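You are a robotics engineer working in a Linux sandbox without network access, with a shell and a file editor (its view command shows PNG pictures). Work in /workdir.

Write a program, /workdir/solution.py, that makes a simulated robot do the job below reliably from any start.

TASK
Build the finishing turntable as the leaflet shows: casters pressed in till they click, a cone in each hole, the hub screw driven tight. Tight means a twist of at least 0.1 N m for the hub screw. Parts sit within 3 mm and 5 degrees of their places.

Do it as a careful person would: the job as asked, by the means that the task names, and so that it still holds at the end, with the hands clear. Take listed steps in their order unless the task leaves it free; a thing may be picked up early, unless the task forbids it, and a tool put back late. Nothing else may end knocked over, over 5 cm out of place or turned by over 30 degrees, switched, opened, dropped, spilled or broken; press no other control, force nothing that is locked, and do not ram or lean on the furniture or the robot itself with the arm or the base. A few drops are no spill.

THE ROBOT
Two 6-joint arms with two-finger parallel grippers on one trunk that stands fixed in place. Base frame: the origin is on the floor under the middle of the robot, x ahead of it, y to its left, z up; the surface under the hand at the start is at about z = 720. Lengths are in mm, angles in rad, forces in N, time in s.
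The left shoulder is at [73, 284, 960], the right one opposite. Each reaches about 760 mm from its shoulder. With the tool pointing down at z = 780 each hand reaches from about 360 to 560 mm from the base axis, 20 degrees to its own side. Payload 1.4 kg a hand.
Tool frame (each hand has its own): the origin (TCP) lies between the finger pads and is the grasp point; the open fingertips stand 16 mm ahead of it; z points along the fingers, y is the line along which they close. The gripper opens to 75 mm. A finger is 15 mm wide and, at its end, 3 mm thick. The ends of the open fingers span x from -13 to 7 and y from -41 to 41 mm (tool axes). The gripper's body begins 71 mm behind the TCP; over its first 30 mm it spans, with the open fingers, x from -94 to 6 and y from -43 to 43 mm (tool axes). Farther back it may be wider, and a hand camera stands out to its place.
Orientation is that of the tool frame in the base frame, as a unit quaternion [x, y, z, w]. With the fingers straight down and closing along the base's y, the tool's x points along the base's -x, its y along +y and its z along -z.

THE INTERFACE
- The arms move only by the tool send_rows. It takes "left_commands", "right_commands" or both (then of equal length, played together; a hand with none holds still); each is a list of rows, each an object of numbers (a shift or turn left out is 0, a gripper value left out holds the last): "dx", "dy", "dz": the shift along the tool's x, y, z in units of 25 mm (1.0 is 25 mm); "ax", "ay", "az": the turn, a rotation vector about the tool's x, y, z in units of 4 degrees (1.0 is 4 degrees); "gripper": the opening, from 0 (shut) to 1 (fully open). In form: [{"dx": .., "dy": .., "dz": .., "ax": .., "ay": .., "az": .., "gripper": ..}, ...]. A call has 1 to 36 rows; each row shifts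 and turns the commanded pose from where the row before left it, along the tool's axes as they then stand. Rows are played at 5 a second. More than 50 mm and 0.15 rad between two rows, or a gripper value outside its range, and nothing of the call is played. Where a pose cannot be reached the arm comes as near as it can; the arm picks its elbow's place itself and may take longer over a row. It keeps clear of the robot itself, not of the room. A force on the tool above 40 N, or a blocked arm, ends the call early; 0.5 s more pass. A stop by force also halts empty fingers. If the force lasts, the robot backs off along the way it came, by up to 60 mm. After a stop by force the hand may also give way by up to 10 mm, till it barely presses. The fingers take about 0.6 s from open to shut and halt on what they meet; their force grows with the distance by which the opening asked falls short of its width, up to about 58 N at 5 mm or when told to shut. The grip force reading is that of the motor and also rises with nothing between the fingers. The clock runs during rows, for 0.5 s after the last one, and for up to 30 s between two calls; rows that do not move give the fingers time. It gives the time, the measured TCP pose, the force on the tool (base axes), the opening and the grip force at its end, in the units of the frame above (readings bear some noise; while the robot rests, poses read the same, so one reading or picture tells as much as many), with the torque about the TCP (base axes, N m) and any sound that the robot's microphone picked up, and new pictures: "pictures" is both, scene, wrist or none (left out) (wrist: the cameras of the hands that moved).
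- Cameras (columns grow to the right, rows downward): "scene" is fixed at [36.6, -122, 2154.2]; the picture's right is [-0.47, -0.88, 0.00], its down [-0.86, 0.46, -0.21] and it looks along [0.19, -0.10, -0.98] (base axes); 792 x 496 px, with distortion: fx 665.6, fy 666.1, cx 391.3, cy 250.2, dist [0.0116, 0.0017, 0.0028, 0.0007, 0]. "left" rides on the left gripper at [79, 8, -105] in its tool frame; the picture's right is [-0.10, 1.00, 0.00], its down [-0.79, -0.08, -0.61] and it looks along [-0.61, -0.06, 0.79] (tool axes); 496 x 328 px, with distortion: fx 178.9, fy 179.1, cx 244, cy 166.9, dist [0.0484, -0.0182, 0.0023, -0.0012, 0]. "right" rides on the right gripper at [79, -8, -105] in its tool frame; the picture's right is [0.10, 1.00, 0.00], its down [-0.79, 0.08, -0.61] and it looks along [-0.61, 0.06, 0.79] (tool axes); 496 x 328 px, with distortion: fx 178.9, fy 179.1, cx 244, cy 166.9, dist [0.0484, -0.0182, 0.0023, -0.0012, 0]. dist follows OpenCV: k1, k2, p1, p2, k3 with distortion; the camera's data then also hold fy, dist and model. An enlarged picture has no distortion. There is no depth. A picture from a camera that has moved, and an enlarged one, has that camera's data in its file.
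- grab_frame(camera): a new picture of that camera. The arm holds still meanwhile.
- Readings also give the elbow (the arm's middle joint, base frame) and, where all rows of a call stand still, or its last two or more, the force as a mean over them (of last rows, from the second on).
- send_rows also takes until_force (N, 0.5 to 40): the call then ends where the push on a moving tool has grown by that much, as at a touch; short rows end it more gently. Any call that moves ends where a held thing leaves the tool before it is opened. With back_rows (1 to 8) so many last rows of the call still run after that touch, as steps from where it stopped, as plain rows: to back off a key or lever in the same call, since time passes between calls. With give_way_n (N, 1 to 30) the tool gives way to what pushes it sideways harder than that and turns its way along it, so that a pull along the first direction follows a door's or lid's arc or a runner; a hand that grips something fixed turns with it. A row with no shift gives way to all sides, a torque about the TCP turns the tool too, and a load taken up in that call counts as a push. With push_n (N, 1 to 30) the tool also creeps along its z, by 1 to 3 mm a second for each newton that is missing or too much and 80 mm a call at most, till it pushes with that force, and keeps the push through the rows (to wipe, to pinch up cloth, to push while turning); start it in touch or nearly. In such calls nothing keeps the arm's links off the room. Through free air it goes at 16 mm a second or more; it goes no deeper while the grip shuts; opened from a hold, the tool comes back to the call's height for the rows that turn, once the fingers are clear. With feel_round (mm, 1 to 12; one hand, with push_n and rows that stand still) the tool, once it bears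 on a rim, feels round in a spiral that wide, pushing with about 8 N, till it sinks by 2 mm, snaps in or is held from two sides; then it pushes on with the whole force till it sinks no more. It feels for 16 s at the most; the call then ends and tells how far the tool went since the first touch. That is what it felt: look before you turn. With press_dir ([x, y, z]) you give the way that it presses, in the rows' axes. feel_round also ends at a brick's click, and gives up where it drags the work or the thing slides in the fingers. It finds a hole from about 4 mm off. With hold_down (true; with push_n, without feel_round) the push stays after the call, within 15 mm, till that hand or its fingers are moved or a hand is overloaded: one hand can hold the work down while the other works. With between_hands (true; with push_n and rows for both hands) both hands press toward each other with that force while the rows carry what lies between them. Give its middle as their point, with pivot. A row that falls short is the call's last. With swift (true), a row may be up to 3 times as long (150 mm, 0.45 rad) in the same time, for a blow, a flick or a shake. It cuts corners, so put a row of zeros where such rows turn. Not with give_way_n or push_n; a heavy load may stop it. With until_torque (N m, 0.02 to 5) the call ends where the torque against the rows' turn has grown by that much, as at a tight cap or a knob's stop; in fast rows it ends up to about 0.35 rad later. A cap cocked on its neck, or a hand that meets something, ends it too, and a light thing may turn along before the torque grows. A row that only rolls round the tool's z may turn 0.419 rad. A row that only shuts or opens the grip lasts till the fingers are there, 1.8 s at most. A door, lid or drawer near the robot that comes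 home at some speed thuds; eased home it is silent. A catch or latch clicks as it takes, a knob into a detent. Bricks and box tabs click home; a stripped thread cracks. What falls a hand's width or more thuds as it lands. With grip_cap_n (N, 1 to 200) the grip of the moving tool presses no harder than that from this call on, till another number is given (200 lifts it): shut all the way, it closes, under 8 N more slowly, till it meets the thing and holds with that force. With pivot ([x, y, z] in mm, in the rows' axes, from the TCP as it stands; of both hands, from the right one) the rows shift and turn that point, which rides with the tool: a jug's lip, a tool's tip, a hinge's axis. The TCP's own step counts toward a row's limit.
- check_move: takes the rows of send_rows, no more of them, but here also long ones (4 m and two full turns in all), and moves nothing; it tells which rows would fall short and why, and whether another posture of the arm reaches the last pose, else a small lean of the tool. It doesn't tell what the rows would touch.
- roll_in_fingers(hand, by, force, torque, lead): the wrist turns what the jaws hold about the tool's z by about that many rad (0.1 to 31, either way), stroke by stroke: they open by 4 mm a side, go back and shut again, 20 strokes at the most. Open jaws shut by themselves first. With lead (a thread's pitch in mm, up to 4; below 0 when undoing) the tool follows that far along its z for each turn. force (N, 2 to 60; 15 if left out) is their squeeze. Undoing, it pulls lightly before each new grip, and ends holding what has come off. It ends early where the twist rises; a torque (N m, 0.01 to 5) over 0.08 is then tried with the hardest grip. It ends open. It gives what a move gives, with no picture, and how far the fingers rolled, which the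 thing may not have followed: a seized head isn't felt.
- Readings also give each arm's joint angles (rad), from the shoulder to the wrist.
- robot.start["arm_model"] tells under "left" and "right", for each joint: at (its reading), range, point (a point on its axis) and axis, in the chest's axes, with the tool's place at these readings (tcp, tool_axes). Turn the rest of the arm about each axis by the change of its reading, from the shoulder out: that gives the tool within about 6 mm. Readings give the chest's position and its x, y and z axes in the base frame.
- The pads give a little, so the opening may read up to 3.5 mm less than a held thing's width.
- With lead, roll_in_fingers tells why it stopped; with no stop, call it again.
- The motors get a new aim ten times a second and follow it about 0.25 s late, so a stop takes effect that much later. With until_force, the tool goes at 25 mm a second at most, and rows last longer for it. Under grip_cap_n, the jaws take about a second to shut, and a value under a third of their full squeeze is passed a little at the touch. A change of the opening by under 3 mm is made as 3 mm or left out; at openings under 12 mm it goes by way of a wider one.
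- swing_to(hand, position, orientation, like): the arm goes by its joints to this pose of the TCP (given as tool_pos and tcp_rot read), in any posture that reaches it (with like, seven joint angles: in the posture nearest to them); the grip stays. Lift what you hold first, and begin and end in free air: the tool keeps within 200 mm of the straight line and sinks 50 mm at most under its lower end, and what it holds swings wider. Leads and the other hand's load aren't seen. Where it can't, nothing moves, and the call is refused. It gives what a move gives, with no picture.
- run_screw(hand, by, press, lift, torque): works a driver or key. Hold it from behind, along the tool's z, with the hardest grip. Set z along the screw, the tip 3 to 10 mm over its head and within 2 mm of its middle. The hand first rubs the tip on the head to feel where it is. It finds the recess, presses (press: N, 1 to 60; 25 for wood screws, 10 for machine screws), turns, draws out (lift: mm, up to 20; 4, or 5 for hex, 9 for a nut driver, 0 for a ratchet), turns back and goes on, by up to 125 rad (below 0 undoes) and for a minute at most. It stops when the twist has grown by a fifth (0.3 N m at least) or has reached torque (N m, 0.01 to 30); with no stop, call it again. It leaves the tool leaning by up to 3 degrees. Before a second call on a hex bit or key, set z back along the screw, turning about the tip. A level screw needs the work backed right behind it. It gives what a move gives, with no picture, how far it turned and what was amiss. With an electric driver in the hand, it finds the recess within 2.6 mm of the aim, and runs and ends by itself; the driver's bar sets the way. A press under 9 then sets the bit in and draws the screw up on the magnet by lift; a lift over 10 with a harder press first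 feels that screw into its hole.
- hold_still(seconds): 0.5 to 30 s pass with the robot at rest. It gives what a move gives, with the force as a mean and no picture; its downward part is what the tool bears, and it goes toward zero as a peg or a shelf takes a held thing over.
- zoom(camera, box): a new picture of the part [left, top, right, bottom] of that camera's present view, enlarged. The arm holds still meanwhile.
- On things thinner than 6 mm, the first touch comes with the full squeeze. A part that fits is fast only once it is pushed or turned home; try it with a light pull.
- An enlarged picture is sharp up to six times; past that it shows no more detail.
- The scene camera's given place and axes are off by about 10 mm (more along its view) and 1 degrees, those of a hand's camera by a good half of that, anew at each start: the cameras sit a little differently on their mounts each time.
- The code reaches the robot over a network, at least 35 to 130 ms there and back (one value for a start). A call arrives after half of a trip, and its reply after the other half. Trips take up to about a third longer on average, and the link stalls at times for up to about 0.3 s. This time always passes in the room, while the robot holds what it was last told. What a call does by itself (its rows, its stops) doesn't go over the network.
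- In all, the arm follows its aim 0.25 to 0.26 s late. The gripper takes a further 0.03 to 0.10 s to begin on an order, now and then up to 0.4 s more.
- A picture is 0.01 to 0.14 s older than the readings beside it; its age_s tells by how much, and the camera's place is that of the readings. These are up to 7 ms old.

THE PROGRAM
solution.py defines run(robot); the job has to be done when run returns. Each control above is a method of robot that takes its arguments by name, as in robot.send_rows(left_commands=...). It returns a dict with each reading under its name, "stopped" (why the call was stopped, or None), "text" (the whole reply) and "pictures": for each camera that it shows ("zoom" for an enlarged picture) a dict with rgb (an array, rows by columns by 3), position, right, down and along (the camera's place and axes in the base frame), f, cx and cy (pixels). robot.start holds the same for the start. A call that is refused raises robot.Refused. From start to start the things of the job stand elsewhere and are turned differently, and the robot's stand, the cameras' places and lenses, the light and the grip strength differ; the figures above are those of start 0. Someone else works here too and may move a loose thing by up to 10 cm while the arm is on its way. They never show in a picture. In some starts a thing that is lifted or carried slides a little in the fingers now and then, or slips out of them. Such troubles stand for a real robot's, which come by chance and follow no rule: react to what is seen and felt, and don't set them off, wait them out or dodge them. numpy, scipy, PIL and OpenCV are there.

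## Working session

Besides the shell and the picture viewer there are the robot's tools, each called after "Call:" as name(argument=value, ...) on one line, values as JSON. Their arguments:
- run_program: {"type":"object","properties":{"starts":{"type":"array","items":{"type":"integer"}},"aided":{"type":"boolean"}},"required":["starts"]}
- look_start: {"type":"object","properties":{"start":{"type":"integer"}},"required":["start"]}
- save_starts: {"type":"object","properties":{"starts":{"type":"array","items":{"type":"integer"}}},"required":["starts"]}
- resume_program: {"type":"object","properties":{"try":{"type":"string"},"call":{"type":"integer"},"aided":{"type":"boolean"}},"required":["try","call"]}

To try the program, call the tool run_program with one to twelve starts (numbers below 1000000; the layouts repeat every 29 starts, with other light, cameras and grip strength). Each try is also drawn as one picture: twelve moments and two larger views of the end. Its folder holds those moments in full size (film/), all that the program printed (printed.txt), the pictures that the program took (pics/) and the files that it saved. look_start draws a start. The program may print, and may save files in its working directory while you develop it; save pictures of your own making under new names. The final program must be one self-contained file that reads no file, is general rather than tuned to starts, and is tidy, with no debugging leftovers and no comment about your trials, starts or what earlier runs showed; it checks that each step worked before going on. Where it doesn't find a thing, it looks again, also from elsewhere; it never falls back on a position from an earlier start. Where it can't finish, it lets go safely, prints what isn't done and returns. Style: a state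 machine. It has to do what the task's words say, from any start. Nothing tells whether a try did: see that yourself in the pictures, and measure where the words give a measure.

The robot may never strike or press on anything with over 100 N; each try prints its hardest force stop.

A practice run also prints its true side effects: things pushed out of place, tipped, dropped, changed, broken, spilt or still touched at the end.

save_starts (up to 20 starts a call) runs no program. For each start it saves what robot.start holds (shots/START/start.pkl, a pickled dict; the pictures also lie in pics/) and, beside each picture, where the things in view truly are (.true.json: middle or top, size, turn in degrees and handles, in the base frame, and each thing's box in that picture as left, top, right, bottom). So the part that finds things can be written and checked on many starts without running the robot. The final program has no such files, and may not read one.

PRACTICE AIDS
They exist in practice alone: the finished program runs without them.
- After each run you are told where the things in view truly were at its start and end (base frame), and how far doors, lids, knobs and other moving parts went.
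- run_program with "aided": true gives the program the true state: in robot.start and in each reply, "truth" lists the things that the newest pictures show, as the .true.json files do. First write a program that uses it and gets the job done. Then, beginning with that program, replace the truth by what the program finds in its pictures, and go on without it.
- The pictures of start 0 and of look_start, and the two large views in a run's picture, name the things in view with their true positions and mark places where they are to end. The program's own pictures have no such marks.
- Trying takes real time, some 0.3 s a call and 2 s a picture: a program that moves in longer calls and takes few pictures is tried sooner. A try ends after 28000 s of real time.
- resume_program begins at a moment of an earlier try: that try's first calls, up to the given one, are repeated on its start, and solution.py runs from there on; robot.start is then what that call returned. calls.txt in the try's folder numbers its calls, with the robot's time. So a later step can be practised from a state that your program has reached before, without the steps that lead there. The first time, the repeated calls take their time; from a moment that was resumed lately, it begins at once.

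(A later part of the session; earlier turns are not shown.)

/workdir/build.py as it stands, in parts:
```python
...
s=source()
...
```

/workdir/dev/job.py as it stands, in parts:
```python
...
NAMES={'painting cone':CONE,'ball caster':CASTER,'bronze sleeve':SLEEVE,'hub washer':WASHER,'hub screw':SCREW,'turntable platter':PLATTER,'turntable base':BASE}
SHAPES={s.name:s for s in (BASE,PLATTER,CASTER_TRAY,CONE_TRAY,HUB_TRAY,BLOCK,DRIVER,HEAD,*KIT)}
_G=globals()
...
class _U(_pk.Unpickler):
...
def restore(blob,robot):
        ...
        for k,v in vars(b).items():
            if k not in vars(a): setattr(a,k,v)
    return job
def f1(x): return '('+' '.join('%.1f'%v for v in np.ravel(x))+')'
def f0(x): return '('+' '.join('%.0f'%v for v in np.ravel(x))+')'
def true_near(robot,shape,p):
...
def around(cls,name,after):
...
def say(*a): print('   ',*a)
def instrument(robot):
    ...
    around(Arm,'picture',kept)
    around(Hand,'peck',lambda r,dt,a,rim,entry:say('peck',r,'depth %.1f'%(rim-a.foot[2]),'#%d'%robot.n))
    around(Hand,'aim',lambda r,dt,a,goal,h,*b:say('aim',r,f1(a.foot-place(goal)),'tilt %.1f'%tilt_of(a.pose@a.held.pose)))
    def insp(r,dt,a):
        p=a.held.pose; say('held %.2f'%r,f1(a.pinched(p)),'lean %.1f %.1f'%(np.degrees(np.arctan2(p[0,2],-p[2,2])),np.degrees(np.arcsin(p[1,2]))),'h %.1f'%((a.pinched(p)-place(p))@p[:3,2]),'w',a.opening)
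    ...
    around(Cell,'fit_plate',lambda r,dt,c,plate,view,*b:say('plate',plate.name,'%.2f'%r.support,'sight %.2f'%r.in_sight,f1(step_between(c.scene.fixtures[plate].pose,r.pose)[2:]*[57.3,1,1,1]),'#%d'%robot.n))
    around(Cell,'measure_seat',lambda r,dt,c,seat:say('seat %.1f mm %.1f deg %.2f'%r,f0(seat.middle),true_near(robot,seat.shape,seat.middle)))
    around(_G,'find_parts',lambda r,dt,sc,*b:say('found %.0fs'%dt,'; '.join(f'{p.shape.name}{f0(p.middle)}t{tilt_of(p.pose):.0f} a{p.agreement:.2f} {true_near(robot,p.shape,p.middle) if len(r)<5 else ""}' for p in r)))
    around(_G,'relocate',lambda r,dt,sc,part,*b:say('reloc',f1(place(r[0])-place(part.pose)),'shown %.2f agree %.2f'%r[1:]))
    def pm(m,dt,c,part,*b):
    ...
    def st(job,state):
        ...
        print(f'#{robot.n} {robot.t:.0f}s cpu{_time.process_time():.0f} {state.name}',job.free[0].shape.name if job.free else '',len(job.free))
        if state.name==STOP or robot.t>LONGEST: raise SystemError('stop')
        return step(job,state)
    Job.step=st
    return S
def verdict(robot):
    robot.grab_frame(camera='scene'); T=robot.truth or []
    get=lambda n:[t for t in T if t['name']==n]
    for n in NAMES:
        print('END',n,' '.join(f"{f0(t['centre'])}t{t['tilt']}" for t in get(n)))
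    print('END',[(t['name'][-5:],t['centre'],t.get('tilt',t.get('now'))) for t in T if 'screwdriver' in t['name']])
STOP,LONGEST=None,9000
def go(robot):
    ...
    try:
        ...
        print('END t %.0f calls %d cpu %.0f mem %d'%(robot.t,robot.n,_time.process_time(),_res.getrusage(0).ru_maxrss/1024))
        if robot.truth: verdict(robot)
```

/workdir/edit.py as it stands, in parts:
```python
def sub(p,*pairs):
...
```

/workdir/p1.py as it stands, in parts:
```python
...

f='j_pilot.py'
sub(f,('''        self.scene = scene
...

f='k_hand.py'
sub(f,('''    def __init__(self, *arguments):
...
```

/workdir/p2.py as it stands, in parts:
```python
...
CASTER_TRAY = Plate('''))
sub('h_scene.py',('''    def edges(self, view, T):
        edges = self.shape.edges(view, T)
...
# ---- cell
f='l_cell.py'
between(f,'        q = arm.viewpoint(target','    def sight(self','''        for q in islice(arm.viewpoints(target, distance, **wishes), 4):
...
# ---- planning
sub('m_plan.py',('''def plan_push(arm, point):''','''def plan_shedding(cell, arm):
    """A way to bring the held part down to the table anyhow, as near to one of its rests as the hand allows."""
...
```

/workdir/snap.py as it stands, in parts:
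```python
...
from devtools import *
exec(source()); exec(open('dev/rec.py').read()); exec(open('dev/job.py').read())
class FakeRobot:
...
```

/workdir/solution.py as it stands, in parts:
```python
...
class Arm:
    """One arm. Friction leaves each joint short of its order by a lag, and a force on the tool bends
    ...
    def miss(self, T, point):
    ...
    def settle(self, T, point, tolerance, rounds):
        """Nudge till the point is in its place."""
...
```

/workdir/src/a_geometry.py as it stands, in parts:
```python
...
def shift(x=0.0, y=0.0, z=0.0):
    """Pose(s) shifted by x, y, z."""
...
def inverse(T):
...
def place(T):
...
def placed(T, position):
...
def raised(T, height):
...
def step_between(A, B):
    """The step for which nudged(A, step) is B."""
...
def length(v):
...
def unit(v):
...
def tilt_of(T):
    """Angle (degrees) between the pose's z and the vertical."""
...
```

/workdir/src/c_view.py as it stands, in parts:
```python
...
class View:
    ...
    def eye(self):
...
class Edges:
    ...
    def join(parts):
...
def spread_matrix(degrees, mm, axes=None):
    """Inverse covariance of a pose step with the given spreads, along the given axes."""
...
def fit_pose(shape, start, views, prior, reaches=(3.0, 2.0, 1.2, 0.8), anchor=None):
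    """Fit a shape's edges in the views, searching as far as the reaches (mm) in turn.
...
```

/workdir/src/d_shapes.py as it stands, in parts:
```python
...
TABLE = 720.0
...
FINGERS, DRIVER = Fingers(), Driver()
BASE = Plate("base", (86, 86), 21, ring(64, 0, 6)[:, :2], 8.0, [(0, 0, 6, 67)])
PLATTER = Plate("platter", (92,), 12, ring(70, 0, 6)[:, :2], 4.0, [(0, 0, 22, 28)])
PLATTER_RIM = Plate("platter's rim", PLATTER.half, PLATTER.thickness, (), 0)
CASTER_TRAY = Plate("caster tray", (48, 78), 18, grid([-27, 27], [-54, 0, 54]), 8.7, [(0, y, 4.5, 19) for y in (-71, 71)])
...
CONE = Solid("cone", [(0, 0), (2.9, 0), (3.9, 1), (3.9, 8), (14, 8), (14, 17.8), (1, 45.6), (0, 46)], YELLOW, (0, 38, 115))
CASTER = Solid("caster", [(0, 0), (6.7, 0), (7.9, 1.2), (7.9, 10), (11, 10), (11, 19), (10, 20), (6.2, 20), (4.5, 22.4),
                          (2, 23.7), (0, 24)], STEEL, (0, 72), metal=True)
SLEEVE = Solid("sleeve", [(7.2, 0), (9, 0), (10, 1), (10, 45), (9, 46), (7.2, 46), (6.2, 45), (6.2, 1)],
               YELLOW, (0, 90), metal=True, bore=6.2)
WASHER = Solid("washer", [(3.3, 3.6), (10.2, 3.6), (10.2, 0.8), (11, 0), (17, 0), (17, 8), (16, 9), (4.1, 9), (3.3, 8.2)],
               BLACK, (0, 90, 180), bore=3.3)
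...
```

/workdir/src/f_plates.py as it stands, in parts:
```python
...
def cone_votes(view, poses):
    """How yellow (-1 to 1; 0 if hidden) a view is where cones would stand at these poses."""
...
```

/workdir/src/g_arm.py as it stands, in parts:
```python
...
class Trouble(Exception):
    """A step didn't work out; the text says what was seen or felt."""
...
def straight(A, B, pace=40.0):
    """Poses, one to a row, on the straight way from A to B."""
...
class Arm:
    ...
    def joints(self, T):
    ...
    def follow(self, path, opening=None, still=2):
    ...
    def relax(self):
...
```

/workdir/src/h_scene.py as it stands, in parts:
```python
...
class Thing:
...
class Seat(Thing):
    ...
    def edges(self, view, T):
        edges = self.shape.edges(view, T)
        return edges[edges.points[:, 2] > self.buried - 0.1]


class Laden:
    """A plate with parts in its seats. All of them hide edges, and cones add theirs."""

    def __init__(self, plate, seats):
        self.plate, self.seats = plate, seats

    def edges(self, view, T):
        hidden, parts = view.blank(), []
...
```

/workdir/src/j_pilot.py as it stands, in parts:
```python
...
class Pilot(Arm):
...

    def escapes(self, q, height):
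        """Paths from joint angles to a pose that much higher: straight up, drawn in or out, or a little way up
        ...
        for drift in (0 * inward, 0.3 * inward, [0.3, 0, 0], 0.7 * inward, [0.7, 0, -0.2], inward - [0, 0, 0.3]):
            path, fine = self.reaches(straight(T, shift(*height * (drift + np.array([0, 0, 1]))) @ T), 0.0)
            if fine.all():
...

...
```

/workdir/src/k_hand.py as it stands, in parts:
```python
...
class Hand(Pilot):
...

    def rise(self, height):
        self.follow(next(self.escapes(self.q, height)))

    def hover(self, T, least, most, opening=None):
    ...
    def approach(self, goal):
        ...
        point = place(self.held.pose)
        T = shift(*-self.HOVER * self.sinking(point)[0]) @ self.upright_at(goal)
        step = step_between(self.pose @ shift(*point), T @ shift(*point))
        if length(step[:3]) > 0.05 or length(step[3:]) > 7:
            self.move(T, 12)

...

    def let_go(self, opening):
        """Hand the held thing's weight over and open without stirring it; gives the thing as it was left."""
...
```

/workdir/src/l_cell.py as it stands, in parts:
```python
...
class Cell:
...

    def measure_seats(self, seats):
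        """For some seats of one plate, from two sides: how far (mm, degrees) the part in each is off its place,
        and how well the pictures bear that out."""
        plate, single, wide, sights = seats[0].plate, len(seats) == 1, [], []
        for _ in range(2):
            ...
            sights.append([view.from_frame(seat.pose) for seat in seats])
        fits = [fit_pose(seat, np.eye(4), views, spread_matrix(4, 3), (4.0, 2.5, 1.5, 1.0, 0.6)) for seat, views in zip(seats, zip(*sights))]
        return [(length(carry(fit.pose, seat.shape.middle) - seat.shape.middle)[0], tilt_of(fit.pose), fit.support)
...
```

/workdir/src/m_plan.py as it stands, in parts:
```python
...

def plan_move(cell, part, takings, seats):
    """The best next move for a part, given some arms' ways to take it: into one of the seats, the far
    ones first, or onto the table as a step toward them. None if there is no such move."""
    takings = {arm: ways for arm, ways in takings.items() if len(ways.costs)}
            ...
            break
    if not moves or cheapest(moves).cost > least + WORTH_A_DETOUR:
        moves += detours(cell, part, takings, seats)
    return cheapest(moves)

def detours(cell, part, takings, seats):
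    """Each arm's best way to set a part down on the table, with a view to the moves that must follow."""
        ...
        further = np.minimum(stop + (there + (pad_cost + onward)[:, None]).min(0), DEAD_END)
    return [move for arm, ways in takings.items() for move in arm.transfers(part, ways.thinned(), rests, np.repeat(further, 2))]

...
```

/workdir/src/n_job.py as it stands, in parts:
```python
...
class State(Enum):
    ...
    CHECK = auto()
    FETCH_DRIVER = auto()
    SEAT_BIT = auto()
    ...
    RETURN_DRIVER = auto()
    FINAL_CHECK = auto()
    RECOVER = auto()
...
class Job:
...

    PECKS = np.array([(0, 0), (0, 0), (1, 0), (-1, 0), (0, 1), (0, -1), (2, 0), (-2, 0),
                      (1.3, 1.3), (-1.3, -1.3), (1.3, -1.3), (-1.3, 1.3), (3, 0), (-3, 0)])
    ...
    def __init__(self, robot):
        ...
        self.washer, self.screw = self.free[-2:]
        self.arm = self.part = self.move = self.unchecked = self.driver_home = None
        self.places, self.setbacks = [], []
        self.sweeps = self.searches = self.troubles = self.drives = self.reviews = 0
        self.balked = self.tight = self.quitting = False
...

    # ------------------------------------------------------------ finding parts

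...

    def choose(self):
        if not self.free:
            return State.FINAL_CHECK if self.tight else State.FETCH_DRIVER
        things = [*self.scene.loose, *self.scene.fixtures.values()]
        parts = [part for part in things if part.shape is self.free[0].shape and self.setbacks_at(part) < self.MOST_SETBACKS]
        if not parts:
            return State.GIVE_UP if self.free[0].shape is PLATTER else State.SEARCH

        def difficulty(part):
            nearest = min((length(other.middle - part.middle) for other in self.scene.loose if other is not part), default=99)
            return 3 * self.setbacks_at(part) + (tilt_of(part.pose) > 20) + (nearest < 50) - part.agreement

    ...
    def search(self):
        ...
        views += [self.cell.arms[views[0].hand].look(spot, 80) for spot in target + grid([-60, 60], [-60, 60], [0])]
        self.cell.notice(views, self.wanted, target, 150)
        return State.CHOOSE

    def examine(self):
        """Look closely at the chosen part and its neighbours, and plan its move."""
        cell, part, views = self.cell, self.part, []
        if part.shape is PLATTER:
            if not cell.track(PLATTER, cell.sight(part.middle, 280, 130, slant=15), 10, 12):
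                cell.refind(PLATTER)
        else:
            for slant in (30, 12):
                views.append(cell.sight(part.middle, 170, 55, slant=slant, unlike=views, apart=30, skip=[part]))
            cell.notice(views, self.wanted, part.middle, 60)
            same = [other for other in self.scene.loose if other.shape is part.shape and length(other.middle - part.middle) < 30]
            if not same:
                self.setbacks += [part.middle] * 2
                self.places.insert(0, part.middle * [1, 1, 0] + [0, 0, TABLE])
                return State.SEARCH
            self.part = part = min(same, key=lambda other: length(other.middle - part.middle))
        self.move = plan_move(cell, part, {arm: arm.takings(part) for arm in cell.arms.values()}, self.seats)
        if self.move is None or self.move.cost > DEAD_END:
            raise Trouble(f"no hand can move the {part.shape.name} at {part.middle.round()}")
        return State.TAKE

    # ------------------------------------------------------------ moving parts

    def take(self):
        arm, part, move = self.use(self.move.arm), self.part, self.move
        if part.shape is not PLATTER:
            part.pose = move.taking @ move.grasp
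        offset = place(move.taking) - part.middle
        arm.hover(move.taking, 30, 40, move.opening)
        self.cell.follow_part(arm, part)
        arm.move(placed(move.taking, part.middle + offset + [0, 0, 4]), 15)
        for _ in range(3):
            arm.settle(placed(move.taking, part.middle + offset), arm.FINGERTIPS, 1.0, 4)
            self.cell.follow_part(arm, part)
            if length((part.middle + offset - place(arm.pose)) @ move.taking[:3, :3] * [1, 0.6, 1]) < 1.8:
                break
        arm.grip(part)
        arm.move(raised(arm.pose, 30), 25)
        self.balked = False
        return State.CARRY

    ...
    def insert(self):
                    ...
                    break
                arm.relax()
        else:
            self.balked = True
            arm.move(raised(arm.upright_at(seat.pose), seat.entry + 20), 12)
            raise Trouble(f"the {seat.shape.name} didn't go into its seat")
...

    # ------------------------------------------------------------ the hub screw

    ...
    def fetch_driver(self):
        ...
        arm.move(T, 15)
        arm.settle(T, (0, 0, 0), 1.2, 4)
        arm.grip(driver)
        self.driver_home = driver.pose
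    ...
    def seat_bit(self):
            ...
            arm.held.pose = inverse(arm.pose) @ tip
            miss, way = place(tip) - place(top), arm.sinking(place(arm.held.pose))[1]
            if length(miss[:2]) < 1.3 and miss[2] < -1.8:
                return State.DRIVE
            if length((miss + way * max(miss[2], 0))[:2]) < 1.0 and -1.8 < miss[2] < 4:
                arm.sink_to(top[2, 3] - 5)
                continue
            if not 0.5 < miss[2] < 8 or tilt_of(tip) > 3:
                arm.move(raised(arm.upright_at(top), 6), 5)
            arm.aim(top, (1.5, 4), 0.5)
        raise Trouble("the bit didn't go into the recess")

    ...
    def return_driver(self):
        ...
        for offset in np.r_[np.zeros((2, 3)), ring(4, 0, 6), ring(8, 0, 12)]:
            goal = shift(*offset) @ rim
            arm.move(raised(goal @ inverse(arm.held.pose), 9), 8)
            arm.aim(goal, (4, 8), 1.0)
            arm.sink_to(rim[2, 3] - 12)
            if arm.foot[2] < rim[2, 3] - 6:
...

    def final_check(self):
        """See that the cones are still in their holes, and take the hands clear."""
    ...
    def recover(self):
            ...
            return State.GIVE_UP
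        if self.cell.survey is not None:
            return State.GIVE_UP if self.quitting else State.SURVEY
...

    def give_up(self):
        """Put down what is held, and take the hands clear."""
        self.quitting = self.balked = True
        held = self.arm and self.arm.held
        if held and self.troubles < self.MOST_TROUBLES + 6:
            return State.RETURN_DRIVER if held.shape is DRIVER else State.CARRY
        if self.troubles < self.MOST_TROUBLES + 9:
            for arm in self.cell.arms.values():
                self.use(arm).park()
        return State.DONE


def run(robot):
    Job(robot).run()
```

```bash
cd /workdir && cat > p3.py <<'E'
from edit import *
sub('k_hand.py',('''        T = shift(*-self.HOVER * self.sinking(point)[0]) @ self.upright_at(goal)
        step = step_between(self.pose @ shift(*point), T @ shift(*point))
        if length(step[:3]) > 0.05 or length(step[3:]) > 7:
''','''        way = self.sinking(point)[0]
        T = shift(*-self.HOVER * way) @ self.upright_at(goal)
        step = step_between(self.pose @ shift(*point), T @ shift(*point))
        if length(step[:3]) > 0.05 or abs(step[5]) > 6 or length(step[3:] + way * step[5]) > 5:
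'''),
('''    def let_go(self''','''    def lower_into(self, goal):
        """Lower the held part, whose foot has found its hole, to the goal's depth; tells whether it got there."""
        for _ in range(2):
            self.move(self.upright_at(placed(goal, [*self.foot[:2], goal[2, 3] - 3])), 6)
            if self.foot[2] < goal[2, 3] + 4:
                return True
            self.relax()
        return False

    def let_go(self'''))
f='l_cell.py'
sub(f,('''    def measure_seats(self, seats):
        """For some seats of one plate, from two sides: how far (mm, degrees) the part in each is off its place,
        and how well the pictures bear that out."""
''','''    def are_filled(self, seats):
        """For some seats of one plate: whether pictures from two sides show a part in its place in each."""
'''))
between(f,'        fits = [fit_pose(seat, np.eye(4)',None,'''        return [seat.is_filled(views) for seat, views in zip(seats, zip(*sights))]
''')
sub('h_scene.py',('''        return edges[edges.points[:, 2] > self.buried - 0.1]

''','''        return edges[edges.points[:, 2] > self.buried - 0.1]

    def is_filled(self, views):
        """Whether views, placed in this seat's axes, show the part in its place."""
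        fit = fit_pose(self, np.eye(4), views, spread_matrix(4, 3), (4.0, 2.5, 1.5, 1.0, 0.6))
        offset = length(carry(fit.pose, self.shape.middle) - self.shape.middle)[0]
        coloured = self.shape is not CONE or max(cone_votes(view, fit.pose) for view in views) > 0.3
        return coloured and offset < 2.8 and tilt_of(fit.pose) < 6 and fit.support > 0.35

'''))
sub('m_plan.py',('def plan_move(cell, part, takings, seats):','def plan_move(cell, part, takings, seats, impatience):'),
('''ones first, or onto the table as a step toward them. None if there is no such move."""''',
'''ones first, or onto the table as a step toward them, which costs so much more. None if there is no such move."""'''),
('''least + WORTH_A_DETOUR:
        moves += detours(cell, part, takings, seats)''','''least + WORTH_A_DETOUR + impatience:
        moves += detours(cell, part, takings, seats, impatience)'''),
('def detours(cell, part, takings, seats):','def detours(cell, part, takings, seats, impatience=0.0):'),
('np.repeat(further, 2))]','np.repeat(further, 2) + impatience)]'))
f='n_job.py'
sub(f,('    FETCH_DRIVER = auto()','    REVIEW = auto()\n    FETCH_DRIVER = auto()'),('    FINAL_CHECK = auto()','    FINISH = auto()'))
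between(f,'    PECKS = np.array','    # ------------------------------------------------------------ finding parts','''    PECKS = np.array([[(0, 0), (0, 0), (0, 0), (1, 0), (-1, 0), (0, 1), (0, -1)],
                      [(0, 0), (0, 0), (2, 0), (-2, 0), (1, 1), (-1, -1), (0, 0)],
                      [(0, 0), (1, -1), (-1, 1), (0, 2), (0, -2), (3, 0), (-3, 0)]])
    ABOVE_ALL = TABLE + 96
    THREAD = 6.6
    MOST_TROUBLES, MOST_STATES, MOST_SETBACKS, MOST_SECONDS = 45, 500, 6, 6000

    def __init__(self, robot):
        self.robot, self.cell = robot, Cell(robot)
        self.scene = self.cell.scene
        self.steps, self.filled = leaflet(self.scene), []
        self.cones, (self.washer, self.screw) = self.steps[-8:-2], self.steps[-2:]
        self.arm = self.part = self.move = self.unchecked = self.driver_home = None
        self.places, self.setbacks = [], []
        self.states = self.troubles = self.sweeps = self.searches = self.attempts = self.detours = self.drives = self.reviews_due = 0
        self.tight = self.quitting = False
        self.driven = 0.0

    def run(self, state=State.SURVEY):
        while state is not State.DONE:
            self.states += 1
            state = self.step(State.GIVE_UP if self.is_spent() and not self.quitting else state)
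        missing = [f"{count} {shape.name}(s) not fitted" for shape, count in Counter(seat.shape for seat in self.free).items()]
        missing += ["the hub screw isn't tight"] * (not self.tight)
        missing += ["the driver isn't back in its block"] * (self.driver_home is not None)
        print("Not done: " + "; ".join(missing) if missing else "The turntable is built.")

    def step(self, state):
        try:
            return getattr(self, state.name.lower())()
        except (Trouble, self.robot.Refused, ValueError, IndexError) as trouble:
            print(f"{state.name}: {trouble}")
            self.troubles += 1
            if self.troubles > self.MOST_TROUBLES + 12:
                return State.DONE
            if state in (State.EXAMINE, State.TAKE):
                self.setbacks.append(self.part.middle)
            if state in (State.TAKE, State.INSERT, State.SET_DOWN, State.FETCH_DRIVER, State.DRIVE):
                self.arm.shunned.append(self.arm.q)
            return State.RECOVER

    def is_spent(self):
        seconds = max(arm.reply["time_s"] for arm in self.cell.arms.values())
        return self.troubles > self.MOST_TROUBLES or self.states > self.MOST_STATES or seconds > self.MOST_SECONDS

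    @property
    def free(self):
        return [seat for seat in self.steps if seat not in self.filled]

    @property
    def seats(self):
        """The free seats of the leaflet's present step."""
        return [seat for seat in self.free if seat.shape is self.free[0].shape]

    @property
    def wanted(self):
        return Counter(seat.shape for seat in self.free if seat.shape is not PLATTER)

    def use(self, arm):
        self.arm = arm
        self.cell.make_way(arm)
        return arm

    def setbacks_at(self, part):
        return sum(length(part.middle - place) < 20 for place in self.setbacks)

    def fill(self, seat):
        """Count a seat as filled, and make a fresh start for the next one."""
        self.filled += [seat] * (seat not in self.filled)
        self.scene.fitted += [seat] * (seat not in self.scene.fitted and seat.shape is not PLATTER)
        self.searches = self.detours = 0
        for arm in self.cell.arms.values():
            arm.shunned = []

    def unfill(self, seat):
        """Count the part at a seat as a loose one again."""
        print(f"the {seat.shape.name} doesn't sit in its place")
        self.filled = [other for other in self.filled if other is not seat]
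        self.scene.fitted.remove(seat)
        self.part = Thing(seat.shape, seat.pose, 2.0)
        self.scene.loose.append(self.part)

    def notice(self, views, near, radius):
        """Find the loose parts round a point. A cone that stands in one of the mounted platter's holes isn't loose."""
        self.cell.notice(views, self.wanted, near, radius)
        if self.cell.level_of(PLATTER) == TABLE:
            return
        for part in [part for part in self.scene.loose if part.shape is CONE and tilt_of(part.pose) < 6]:
            foot = place(inverse(self.scene.fixtures[PLATTER].pose) @ part.pose)
            if abs(length(foot[:2]) - length(PLATTER.holes[0])) < 4 and abs(foot[2] - self.cones[0].foot[2]) < 3.5:
                self.scene.loose.remove(part)
                for seat in self.cones:
                    if length(seat.middle - part.middle) < 8:
                        self.fill(seat)

''')
between(f,'    def choose(self):','        def difficulty(part)','''    def choose(self):
        things = [*self.scene.loose, *self.scene.fixtures.values()] if self.free else []
        parts = [part for part in things if part.shape is self.free[0].shape and self.setbacks_at(part) < self.MOST_SETBACKS]
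        if self.reviews_due and not any(part.shape is CONE for part in parts):
            return State.REVIEW
        if not self.free:
            return State.FINISH if self.tight else State.FETCH_DRIVER
        if not parts:
            return State.GIVE_UP if self.free[0].shape is PLATTER else State.SEARCH

''')
sub(f,('        self.cell.notice(views, self.wanted, target, 150)','        self.notice(views, target, 150)'))
between(f,'    def examine(self):','    # ------------------------------------------------------------ the hub screw','''    def examine(self):
        """Look closely at the chosen part and its neighbours, and plan its move. One view will do for a part that
        stands upright where it was expected."""
        cell, part, views, filled = self.cell, self.part, [], len(self.filled)
        if part.shape is PLATTER:
            if not cell.track(PLATTER, cell.sight(part.middle, 280, 130, slant=15), 10):
                cell.refind(PLATTER)
        else:
            for slant in (28, 12):
                views.append(cell.sight(part.middle, 170, 55, slant=slant, unlike=views, apart=30, skip=[part, *self.scene.loose]))
                if tilt_of(part.pose) < 5 or len(views) == 2:
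                    self.notice(views, part.middle, 60)
                    found = min((other for other in self.scene.loose if other.shape is part.shape),
                                key=lambda other: length(other.middle - part.middle), default=None)
                    gap = length(found.middle - part.middle) if found else np.inf
                    if gap < 5 and tilt_of(found.pose) < 3 and found.agreement > 0.4:
                        break
            if len(self.filled) > filled:
                return State.CHOOSE
            if gap > 30:
                self.setbacks += [part.middle] * 2
                self.places.insert(0, part.middle * [1, 1, 0] + [0, 0, TABLE])
                return State.SEARCH
            self.part = part = found
        self.move = plan_move(cell, part, {arm: arm.takings(part) for arm in cell.arms.values()}, self.seats, 5 * self.detours)
        if self.move is None or self.move.cost > DEAD_END:
            raise Trouble(f"no hand can move the {part.shape.name} at {part.middle.round()}")
        return State.TAKE

    # ------------------------------------------------------------ moving parts

    def take(self):
        arm, part, move = self.use(self.move.arm), self.part, self.move
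        if part.shape is not PLATTER:
            part.pose = move.taking @ move.grasp
        offset = place(move.taking @ shift(*arm.FINGERTIPS)) - part.middle
        arm.hover(move.taking, 30, 40, move.opening)
        for height in (3, None):
            self.cell.follow_part(arm, part)
            if height:
                arm.move(placed(move.taking, part.middle + offset + [0, 0, height]) @ shift(*-arm.FINGERTIPS), 15)
        arm.steer(part.middle + offset, arm.FINGERTIPS, (0.9, 0.8, 1.2))
        if length(place(arm.pose @ shift(*arm.FINGERTIPS)) - part.middle - offset) > 4.5:
            raise Trouble(f"the fingers don't get round the {part.shape.name}")
        arm.grip(part)
        self.attempts = 0
        arm.rise(30, 25)
        return State.CARRY

    def carry(self):
        """Bring the held part over a free seat, or over a free spot of the table, as suits the way it is held."""
        cell, arm = self.cell, self.use(self.arm)
        arm.inspect()
        part, ways = Thing(arm.held.shape, arm.pose @ arm.held.pose), {arm: arm.holding()}
        if self.attempts < len(self.PECKS) and not self.quitting:
            self.move = plan_move(cell, part, ways, self.seats, 5 * self.detours + 4)
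        else:
            self.move = cheapest(detours(cell, part, ways, self.seats))
        self.move = self.move or plan_shedding(cell, arm)
        seat = self.move.seat
        if seat is None:
            arm.hover(self.move.setting, 30, 50)
            return State.SET_DOWN
        planned, plate = seat.middle, self.scene.fixtures[seat.plate]
        arm.hover(self.move.setting, seat.entry + 22, max(seat.entry + 22, self.ABOVE_ALL - seat.pose[2, 3]))
        if part.shape is PLATTER:
            view = cell.sight(plate.middle, 320, 130, slant=58, skip=[plate])
            there = cell.fit_plate(BASE, view, 8).support > 0.4
        else:
            view = arm.look(plate.middle, 130)
            there = cell.track(seat.plate, view, 10, 12)
        if not there:
            self.use(arm).park()
            cell.refind(seat.plate)
            return State.CARRY
        if part.shape is CONE and len(self.seats) > 1 and cone_votes(view, seat.pose) > 0.6:
            self.fill(seat)
            return State.CARRY
        return State.INSERT if length(seat.middle - planned) < 14 else State.CARRY

    def set_down(self):
        arm = self.arm
        goal = self.move.setting @ arm.held.pose
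        arm.approach(goal)
        arm.sink_to(goal[2, 3] - 3)
        self.part = arm.let_go(arm.held.shape.width + arm.RELEASE)
        self.detours += 1
        if self.part.shape is PLATTER:
            self.cell.place_plate(PLATTER, self.part.pose)
        else:
            self.part.agreement = 2.0
            self.scene.loose.append(self.part)
        arm.rise(30, 25)
        return State.GIVE_UP if self.quitting else State.CHOOSE

    def insert(self):
        """Aim by sight, feel for the hole, and lower the part into it. Each touch beside the hole tells the rim's
        true height, and so sharpens the aim; a shallow seat is touched beside the hole on purpose."""
        arm, seat = self.arm, self.move.seat
        pecks = self.PECKS[self.attempts] * (2.2 if seat.shape in (PLATTER, WASHER) else 1.3)
        pecks = np.r_[[(0, 6)], pecks] if seat.entry < 6 else pecks
        across = unit(arm.pose[:3, 1] * [1, 1, 0])
        offsets = pecks @ [np.cross(across, [0, 0, 1]), across]
        self.attempts += 1
        arm.sounds, touch = [], None
        arm.approach(shift(*offsets[0]) @ seat.mouth)
        arm.inspect()
        for offset in offsets:
            if not self.follow_seat(seat):
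                return State.CARRY
            arm.aim(shift(*offset) @ seat.mouth)
            rim = touch or seat.mouth[2, 3]
            depth = arm.peck(rim)
            if depth > (min(4.5, seat.entry - 1.3) if touch else 5.0):
                if arm.lower_into(seat.pose):
                    return self.release(seat)
                arm.approach(seat.mouth)
                continue
            if depth < (1.0 if touch else 4.0):
                touch = self.learn_from_touch(seat)
            arm.sink_to((touch or rim) + arm.HOVER, rows=2)
        raise Trouble(f"the {seat.shape.name} didn't go into its seat")

    def follow_seat(self, seat):
        """Follow a seat's plate with the holding hand's camera, unless the held platter hides it."""
        return seat.shape is PLATTER or self.cell.track(seat.plate, self.arm.look(self.scene.fixtures[seat.plate].middle, 130))

    def learn_from_touch(self, seat):
        """See how the held part, which stands on the seat's rim, lies to the seat; gives the height of its foot."""
        self.arm.inspect()
        if seat.shape is PLATTER:
            self.cell.relate_platter(self.arm, seat.foot[2] + seat.entry)
        elif self.follow_seat(seat):
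            self.arm.touch_at(seat.mouth[2, 3])
        return self.arm.foot[2]

    def release(self, seat):
        arm, self.unchecked = self.arm, seat
        part = arm.let_go(seat.shape.width + arm.RELEASE)
        if seat.shape is PLATTER:
            self.cell.place_plate(PLATTER, placed(part.pose, [*place(part.pose)[:2], self.cell.MOUNTED]))
            self.scene.fitted = [other for other in self.scene.fitted if other.shape is SLEEVE]
        else:
            self.scene.fitted.append(seat)
        arm.rise(30, 25)
        return State.CLICK if seat.shape is CASTER else State.CHECK

    def click(self):
        """Press a caster home with the shut fingertips, harder and harder till it clicks."""
        seat = self.unchecked
        for _ in range(3):
            if self.has_clicked():
                break
            push = cheapest(plan_push(arm, place(seat.pose @ shift(z=CASTER.height + 2))) for arm in self.cell.arms.values())
            arm = self.use(push.arm)
            way = arm.sinking(arm.FINGERTIPS)[0] if arm.opening > 0 else 0
            arm.hover(push.pose, 12, 16, 0)
            if not self.cell.track(BASE, arm.look(self.scene.fixtures[BASE].middle, 130), 8):
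                self.cell.refind(BASE)
                return State.CLICK
            top, way = place(seat.pose @ shift(z=CASTER.height + 2)), arm.sinking(arm.FINGERTIPS)[0]
            arm.move(placed(push.pose, top - arm.HOVER * way) @ shift(*-arm.FINGERTIPS), 12)
            arm.steer(top - arm.HOVER * way, arm.FINGERTIPS, (4.0, 0.8, 0.6))
            arm.sink(arm.FINGERTIPS, place(arm.pose @ shift(*arm.FINGERTIPS))[2] - top[2], 0.012)
            for force in (12, 6, 6, 6):
                if not self.has_clicked() and place(arm.pose @ shift(*arm.FINGERTIPS))[2] > top[2] - 9:
                    arm.press([0, 0, -force], arm.FINGERTIPS, force / 12)
            arm.relax()
            arm.rise(25, 25)
        return self.conclude(self.has_clicked())

    def has_clicked(self):
        return any("snap" in arm.sounds for arm in self.cell.arms.values())

    def check(self):
        """See that the part just set in sits in its place."""
        cell, seat, platter = self.cell, self.unchecked, self.scene.fixtures[PLATTER]
        if seat.shape is PLATTER:
            if not cell.track(PLATTER, cell.sight(seat.middle, 260, 130, slant=20, skip=[platter]), 6):
                cell.refind(PLATTER)
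            return self.conclude(True)
        if seat.shape is CONE:
            view, self.reviews_due = self.arm.look(platter.middle, 130), 3
            if cell.track(PLATTER, view, 8) and cone_votes(view, seat.pose) > 0.3:
                return self.conclude(True)
            self.conclude(True)
            return State.REVIEW
        return self.conclude(cell.are_filled([seat])[0])

    def conclude(self, filled):
        """Count the seat just worked on as filled, or its part as a loose one again."""
        seat, self.unchecked = self.unchecked, None
        for arm in self.cell.arms.values():
            arm.sounds = []
        if filled:
            self.fill(seat)
            return State.CHOOSE
        self.unfill(seat)
        return State.EXAMINE

    def review(self):
        """See which of the platter's holes truly have their cones."""
        self.reviews_due -= 1
        for seat, filled in zip(self.cones, self.cell.are_filled(self.cones)):
            if filled and seat not in self.filled:
                self.fill(seat)
            elif not filled and seat in self.filled:
                self.unfill(seat)
        self.reviews_due = 0 if self.cones[0] in self.filled and not self.seats_of(CONE) else self.reviews_due
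        return State.CHOOSE

''')
sub(f,('''            way = arm.sinking(arm.FINGERTIPS)[0] if arm.opening > 0 else 0
''',''),
('''        self.reviews_due = 0 if self.cones[0] in self.filled and not self.seats_of(CONE) else self.reviews_due
''','''        self.reviews_due = 0
'''),
('''        for height in (3, None):
            self.cell.follow_part(arm, part)
            if height:
                arm.move(placed(move.taking, part.middle + offset + [0, 0, height]) @ shift(*-arm.FINGERTIPS), 15)
''','''        self.cell.follow_part(arm, part)
        arm.move(placed(move.taking, part.middle + offset + [0, 0, 3]) @ shift(*-arm.FINGERTIPS), 15)
        self.cell.follow_part(arm, part)
'''),
('        arm.settle(T, (0, 0, 0), 1.2, 4)\n','        arm.steer(place(T), (0, 0, 0), 1.2)\n'),
('arm.sinking(place(arm.held.pose))[1]','arm.sinking(place(arm.held.pose))[0]'),
('''-1.8 < miss[2] < 4:
                arm.sink_to(top[2, 3] - 5)
                continue
            if not 0.5 < miss[2] < 8 or tilt_of(tip) > 3:
                arm.move(raised(arm.upright_at(top), 6), 5)
            arm.aim(top, (1.5, 4), 0.5)
''','''-1.8 < miss[2] < 11:
                arm.sink_to(top[2, 3] - 5)
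                continue
            if miss[2] < 2:
                arm.sink_to(top[2, 3] + arm.HOVER)
            arm.aim(top)
'''),
('''            goal = shift(*offset) @ rim
            arm.move(raised(goal @ inverse(arm.held.pose), 9), 8)
            arm.aim(goal, (4, 8), 1.0)
''','''            arm.aim(shift(*offset) @ rim, 0.8)
'''),
('''                break
            arm.relax()
        else:
            raise Trouble("the bit didn't go into the block")''','''                break
            arm.sink_to(rim[2, 3] + arm.HOVER)
        else:
            raise Trouble("the bit didn't go into the block")'''),
('''        self.driver_home = None
        arm.move(arm.pose @ shift(z=-DRIVER.APPROACH), 15)
        return State.GIVE_UP if self.quitting else State.FINAL_CHECK''','''        self.driver_home, self.reviews_due = None, 3
        arm.move(arm.pose @ shift(z=-DRIVER.APPROACH), 15)
        return State.GIVE_UP if self.quitting else State.CHOOSE'''))
between(f,'    def final_check(self):','        if self.cell.survey is not None:','''    def finish(self):
        """Take the hands clear."""
        for arm in self.cell.arms.values():
            self.use(arm).park()
        return State.DONE

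    def recover(self):
        """Find out what the hands still hold, lift them clear, and take up the job where it makes sense."""
''')
between(f,'    def give_up(self):','def run(robot):','''    def give_up(self):
        """Put down what is held: in its place or on a free spot, and failing that, gently where it is."""
        if not self.quitting:
            self.quitting, self.troubles = True, self.MOST_TROUBLES
        arm = self.arm
        if arm and arm.held:
            if self.troubles < self.MOST_TROUBLES + 6:
                return State.RETURN_DRIVER if arm.held.shape is DRIVER else State.CARRY
            points = np.concatenate(arm.held.shape.hulls(arm.pose @ arm.held.pose))
            arm.follow(arm.joints(straight(arm.pose, raised(arm.pose, (self.scene.ground_at(points) - points[:, 2]).max()), 10)))
            arm.let_go(arm.FULL_OPENING)
            arm.rise(60)
        return State.FINISH


''')
sub('k_hand.py',('''    def rise(self, height):
        self.follow(next(self.escapes(self.q, height)))
''','''    def rise(self, height, pace=40.0):
        self.follow(next(self.escapes(self.q, height, pace)))
'''))
sub('j_pilot.py',('def escapes(self, q, height):','def escapes(self, q, height, pace=40.0):'),
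('np.array([0, 0, 1]))) @ T), 0.0)','np.array([0, 0, 1]))) @ T, pace), 0.0)'))
# ---- dev harness
f='dev/job.py'
between(f,"    around(Hand,'peck'","    def insp(",'''    around(Hand,'peck',lambda r,dt,a,rim:say('peck depth %.1f'%r,'#%d'%robot.n))
    steer=Arm.steer
    def st2(a,target,point,tol,*b):
        n=robot.n; m0=target-place(a.pose@shift(*point)); steer(a,target,point,tol,*b); m=target-place(a.pose@shift(*point)); w=a.sinking(point)[0]
        if np.max(tol)>3: m,m0=[np.r_[(x+w*x[2])[:2],x[2]] for x in (m,m0)]
        say('steer',robot.n-n,f1(m0),'->',f1(m),'tilt %.1f'%tilt_of(a.pose@a.held.pose) if a.held else '','J3 %.2f'%a.q[2])
    Arm.steer=st2
    touch=Hand.touch_at
    def tch(a,h):
        b=a.foot; touch(a,h); m=a.foot-place(S['job'].move.seat.mouth); say('touch corr',f1(a.foot-b),'miss',f1(m[:2]))
    Hand.touch_at=tch
    around(Cell,'relate_platter',lambda r,dt,c,a,h:say('touch platter miss',f1(a.foot-place(S['job'].move.seat.mouth))))
    def filled(r,dt,seat,views):
        fit=fit_pose(seat,np.eye(4),views,spread_matrix(4,3),(4.0,2.5,1.5,1.0,0.6))
        say('seat',r,'%.1f mm %.1f deg %.2f'%(length(carry(fit.pose,seat.shape.middle)-seat.shape.middle)[0],tilt_of(fit.pose),fit.support),f1([cone_votes(v,fit.pose) for v in views]) if seat.shape is CONE else '',f0(seat.middle),true_near(robot,seat.shape,seat.middle))
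    around(Seat,'is_filled',filled)
''')
between(f,"    around(Cell,'measure_seat'","    around(_G,'find_parts'",'')
sub(f,("say('reloc',f1(place(r[0])-place(part.pose)),'shown %.2f agree %.2f'%r[1:]))","say('reloc',None if r is None else f1(place(r)-place(part.pose))))"),
("        if state.name==STOP or robot.t>LONGEST: raise SystemError('stop')\n        return step(job,state)",
'''        age=(_time.time()-T0)/60
        alive=[d for d in _os.listdir('..') if d[:3]==_os.path.basename(_os.getcwd())[:3] and _os.path.exists(f'../{d}/out.txt') and not _os.path.exists(f'../{d}/done')]
        if STOP(job,state) or age>CAP or (age>SOFT and len(alive)<=FEW) or job.troubles>TROUBLES and not job.quitting:
            print('STOPPED age %.0f'%age); raise SystemError('stop')
        return step(job,state)'''),
("STOP,LONGEST=None,9000","STOP,CAP,SOFT,FEW,TROUBLES=(lambda job,state:False),52,42,3,10\nT0=_time.time()"),
("        if robot.truth: verdict(robot)","        print('END wall %.0f min'%((_time.time()-T0)/60)); open('done','w')\n        if robot.truth: verdict(robot)"),
("    Job.step=st\n",'''    Job.step=st
    for name in [s.name.lower() for s in State if s is not State.DONE]:
        def wrap(f):
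            def g(job):
                try: return f(job)
                except (ValueError,IndexError): _tb.print_exc(file=_sys.stdout); raise
            return g
        setattr(Job,name,wrap(getattr(Job,name)))
'''),
("(BASE,PLATTER,CASTER_TRAY","(BASE,PLATTER,PLATTER_RIM,CASTER_TRAY"),
("            if k not in vars(a): setattr(a,k,v)","            if k not in vars(a) and k not in ('steps','filled','cones'): setattr(a,k,v)"))
E
python p3.py && python build.py dev/job.py && cat s.py
```

```text
3046 lines
import sys,re
def summary(run,lo=0,hi=1e9):
    out=[]; cur=None
    for l in open(f'/workdir/runs/{run}/out.txt'):
        l=re.sub(' +',' ',l.rstrip())
        m=re.match(r'#(\d+) (\d+)s cpu(\d+) (\w+) ?(\w*) (\d+)',l)
        if m:
            n,t,st=int(m[1]),int(m[2]),m[4]
            if st in('CHOOSE','SURVEY') or cur is None: cur=[n,f'#{n} {t}s {m[5]}{m[6]}:']; out.append(cur)
            else: cur[1]+=' '+{'EXAMINE':'E','TAKE':'T','CARRY':'C','INSERT':'I','CLICK':'K','CHECK':'CH','SET_DOWN':'SD','RECOVER':'R','SEARCH':'S'}.get(st,st)
        elif cur is None: continue
        elif l.startswith(' plan'):
            m=re.search(r'(left|right) cost (\S+) (\w+).* t(\d+) slant (\S+)',l); cur[1]+=f'[{m[1][0]}{float(m[2]):.0f}{"" if m[3]=="seat" else " TAB"+m[4]} {m[5]}]' if m else '[none]'
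        elif l.startswith(' peck'): cur[1]+='+' if 'True' in l else '-'
        elif l.startswith(' seat'): cur[1]+='('+' '.join(l.split()[1:6:2])+')'
        elif l.startswith(' HEARD'): cur[1]+='"'+l.split()[1][:5]
        elif not l.startswith(' ') and not l.startswith('END '): cur[1]+=' !'+l.split(': ',1)[-1].replace('the ','')[:38]+'!'
        elif l.startswith('END t '): out.append([n,l])
    for n,l in out:
        if lo<=n<=hi: print(re.sub(r'(.{8,90}?)\1{2,}',r'\1 (x)',l)[:330])
for r in sys.argv[1].split(','): print('==',r); summary(r,*map(float,sys.argv[2:]))
```

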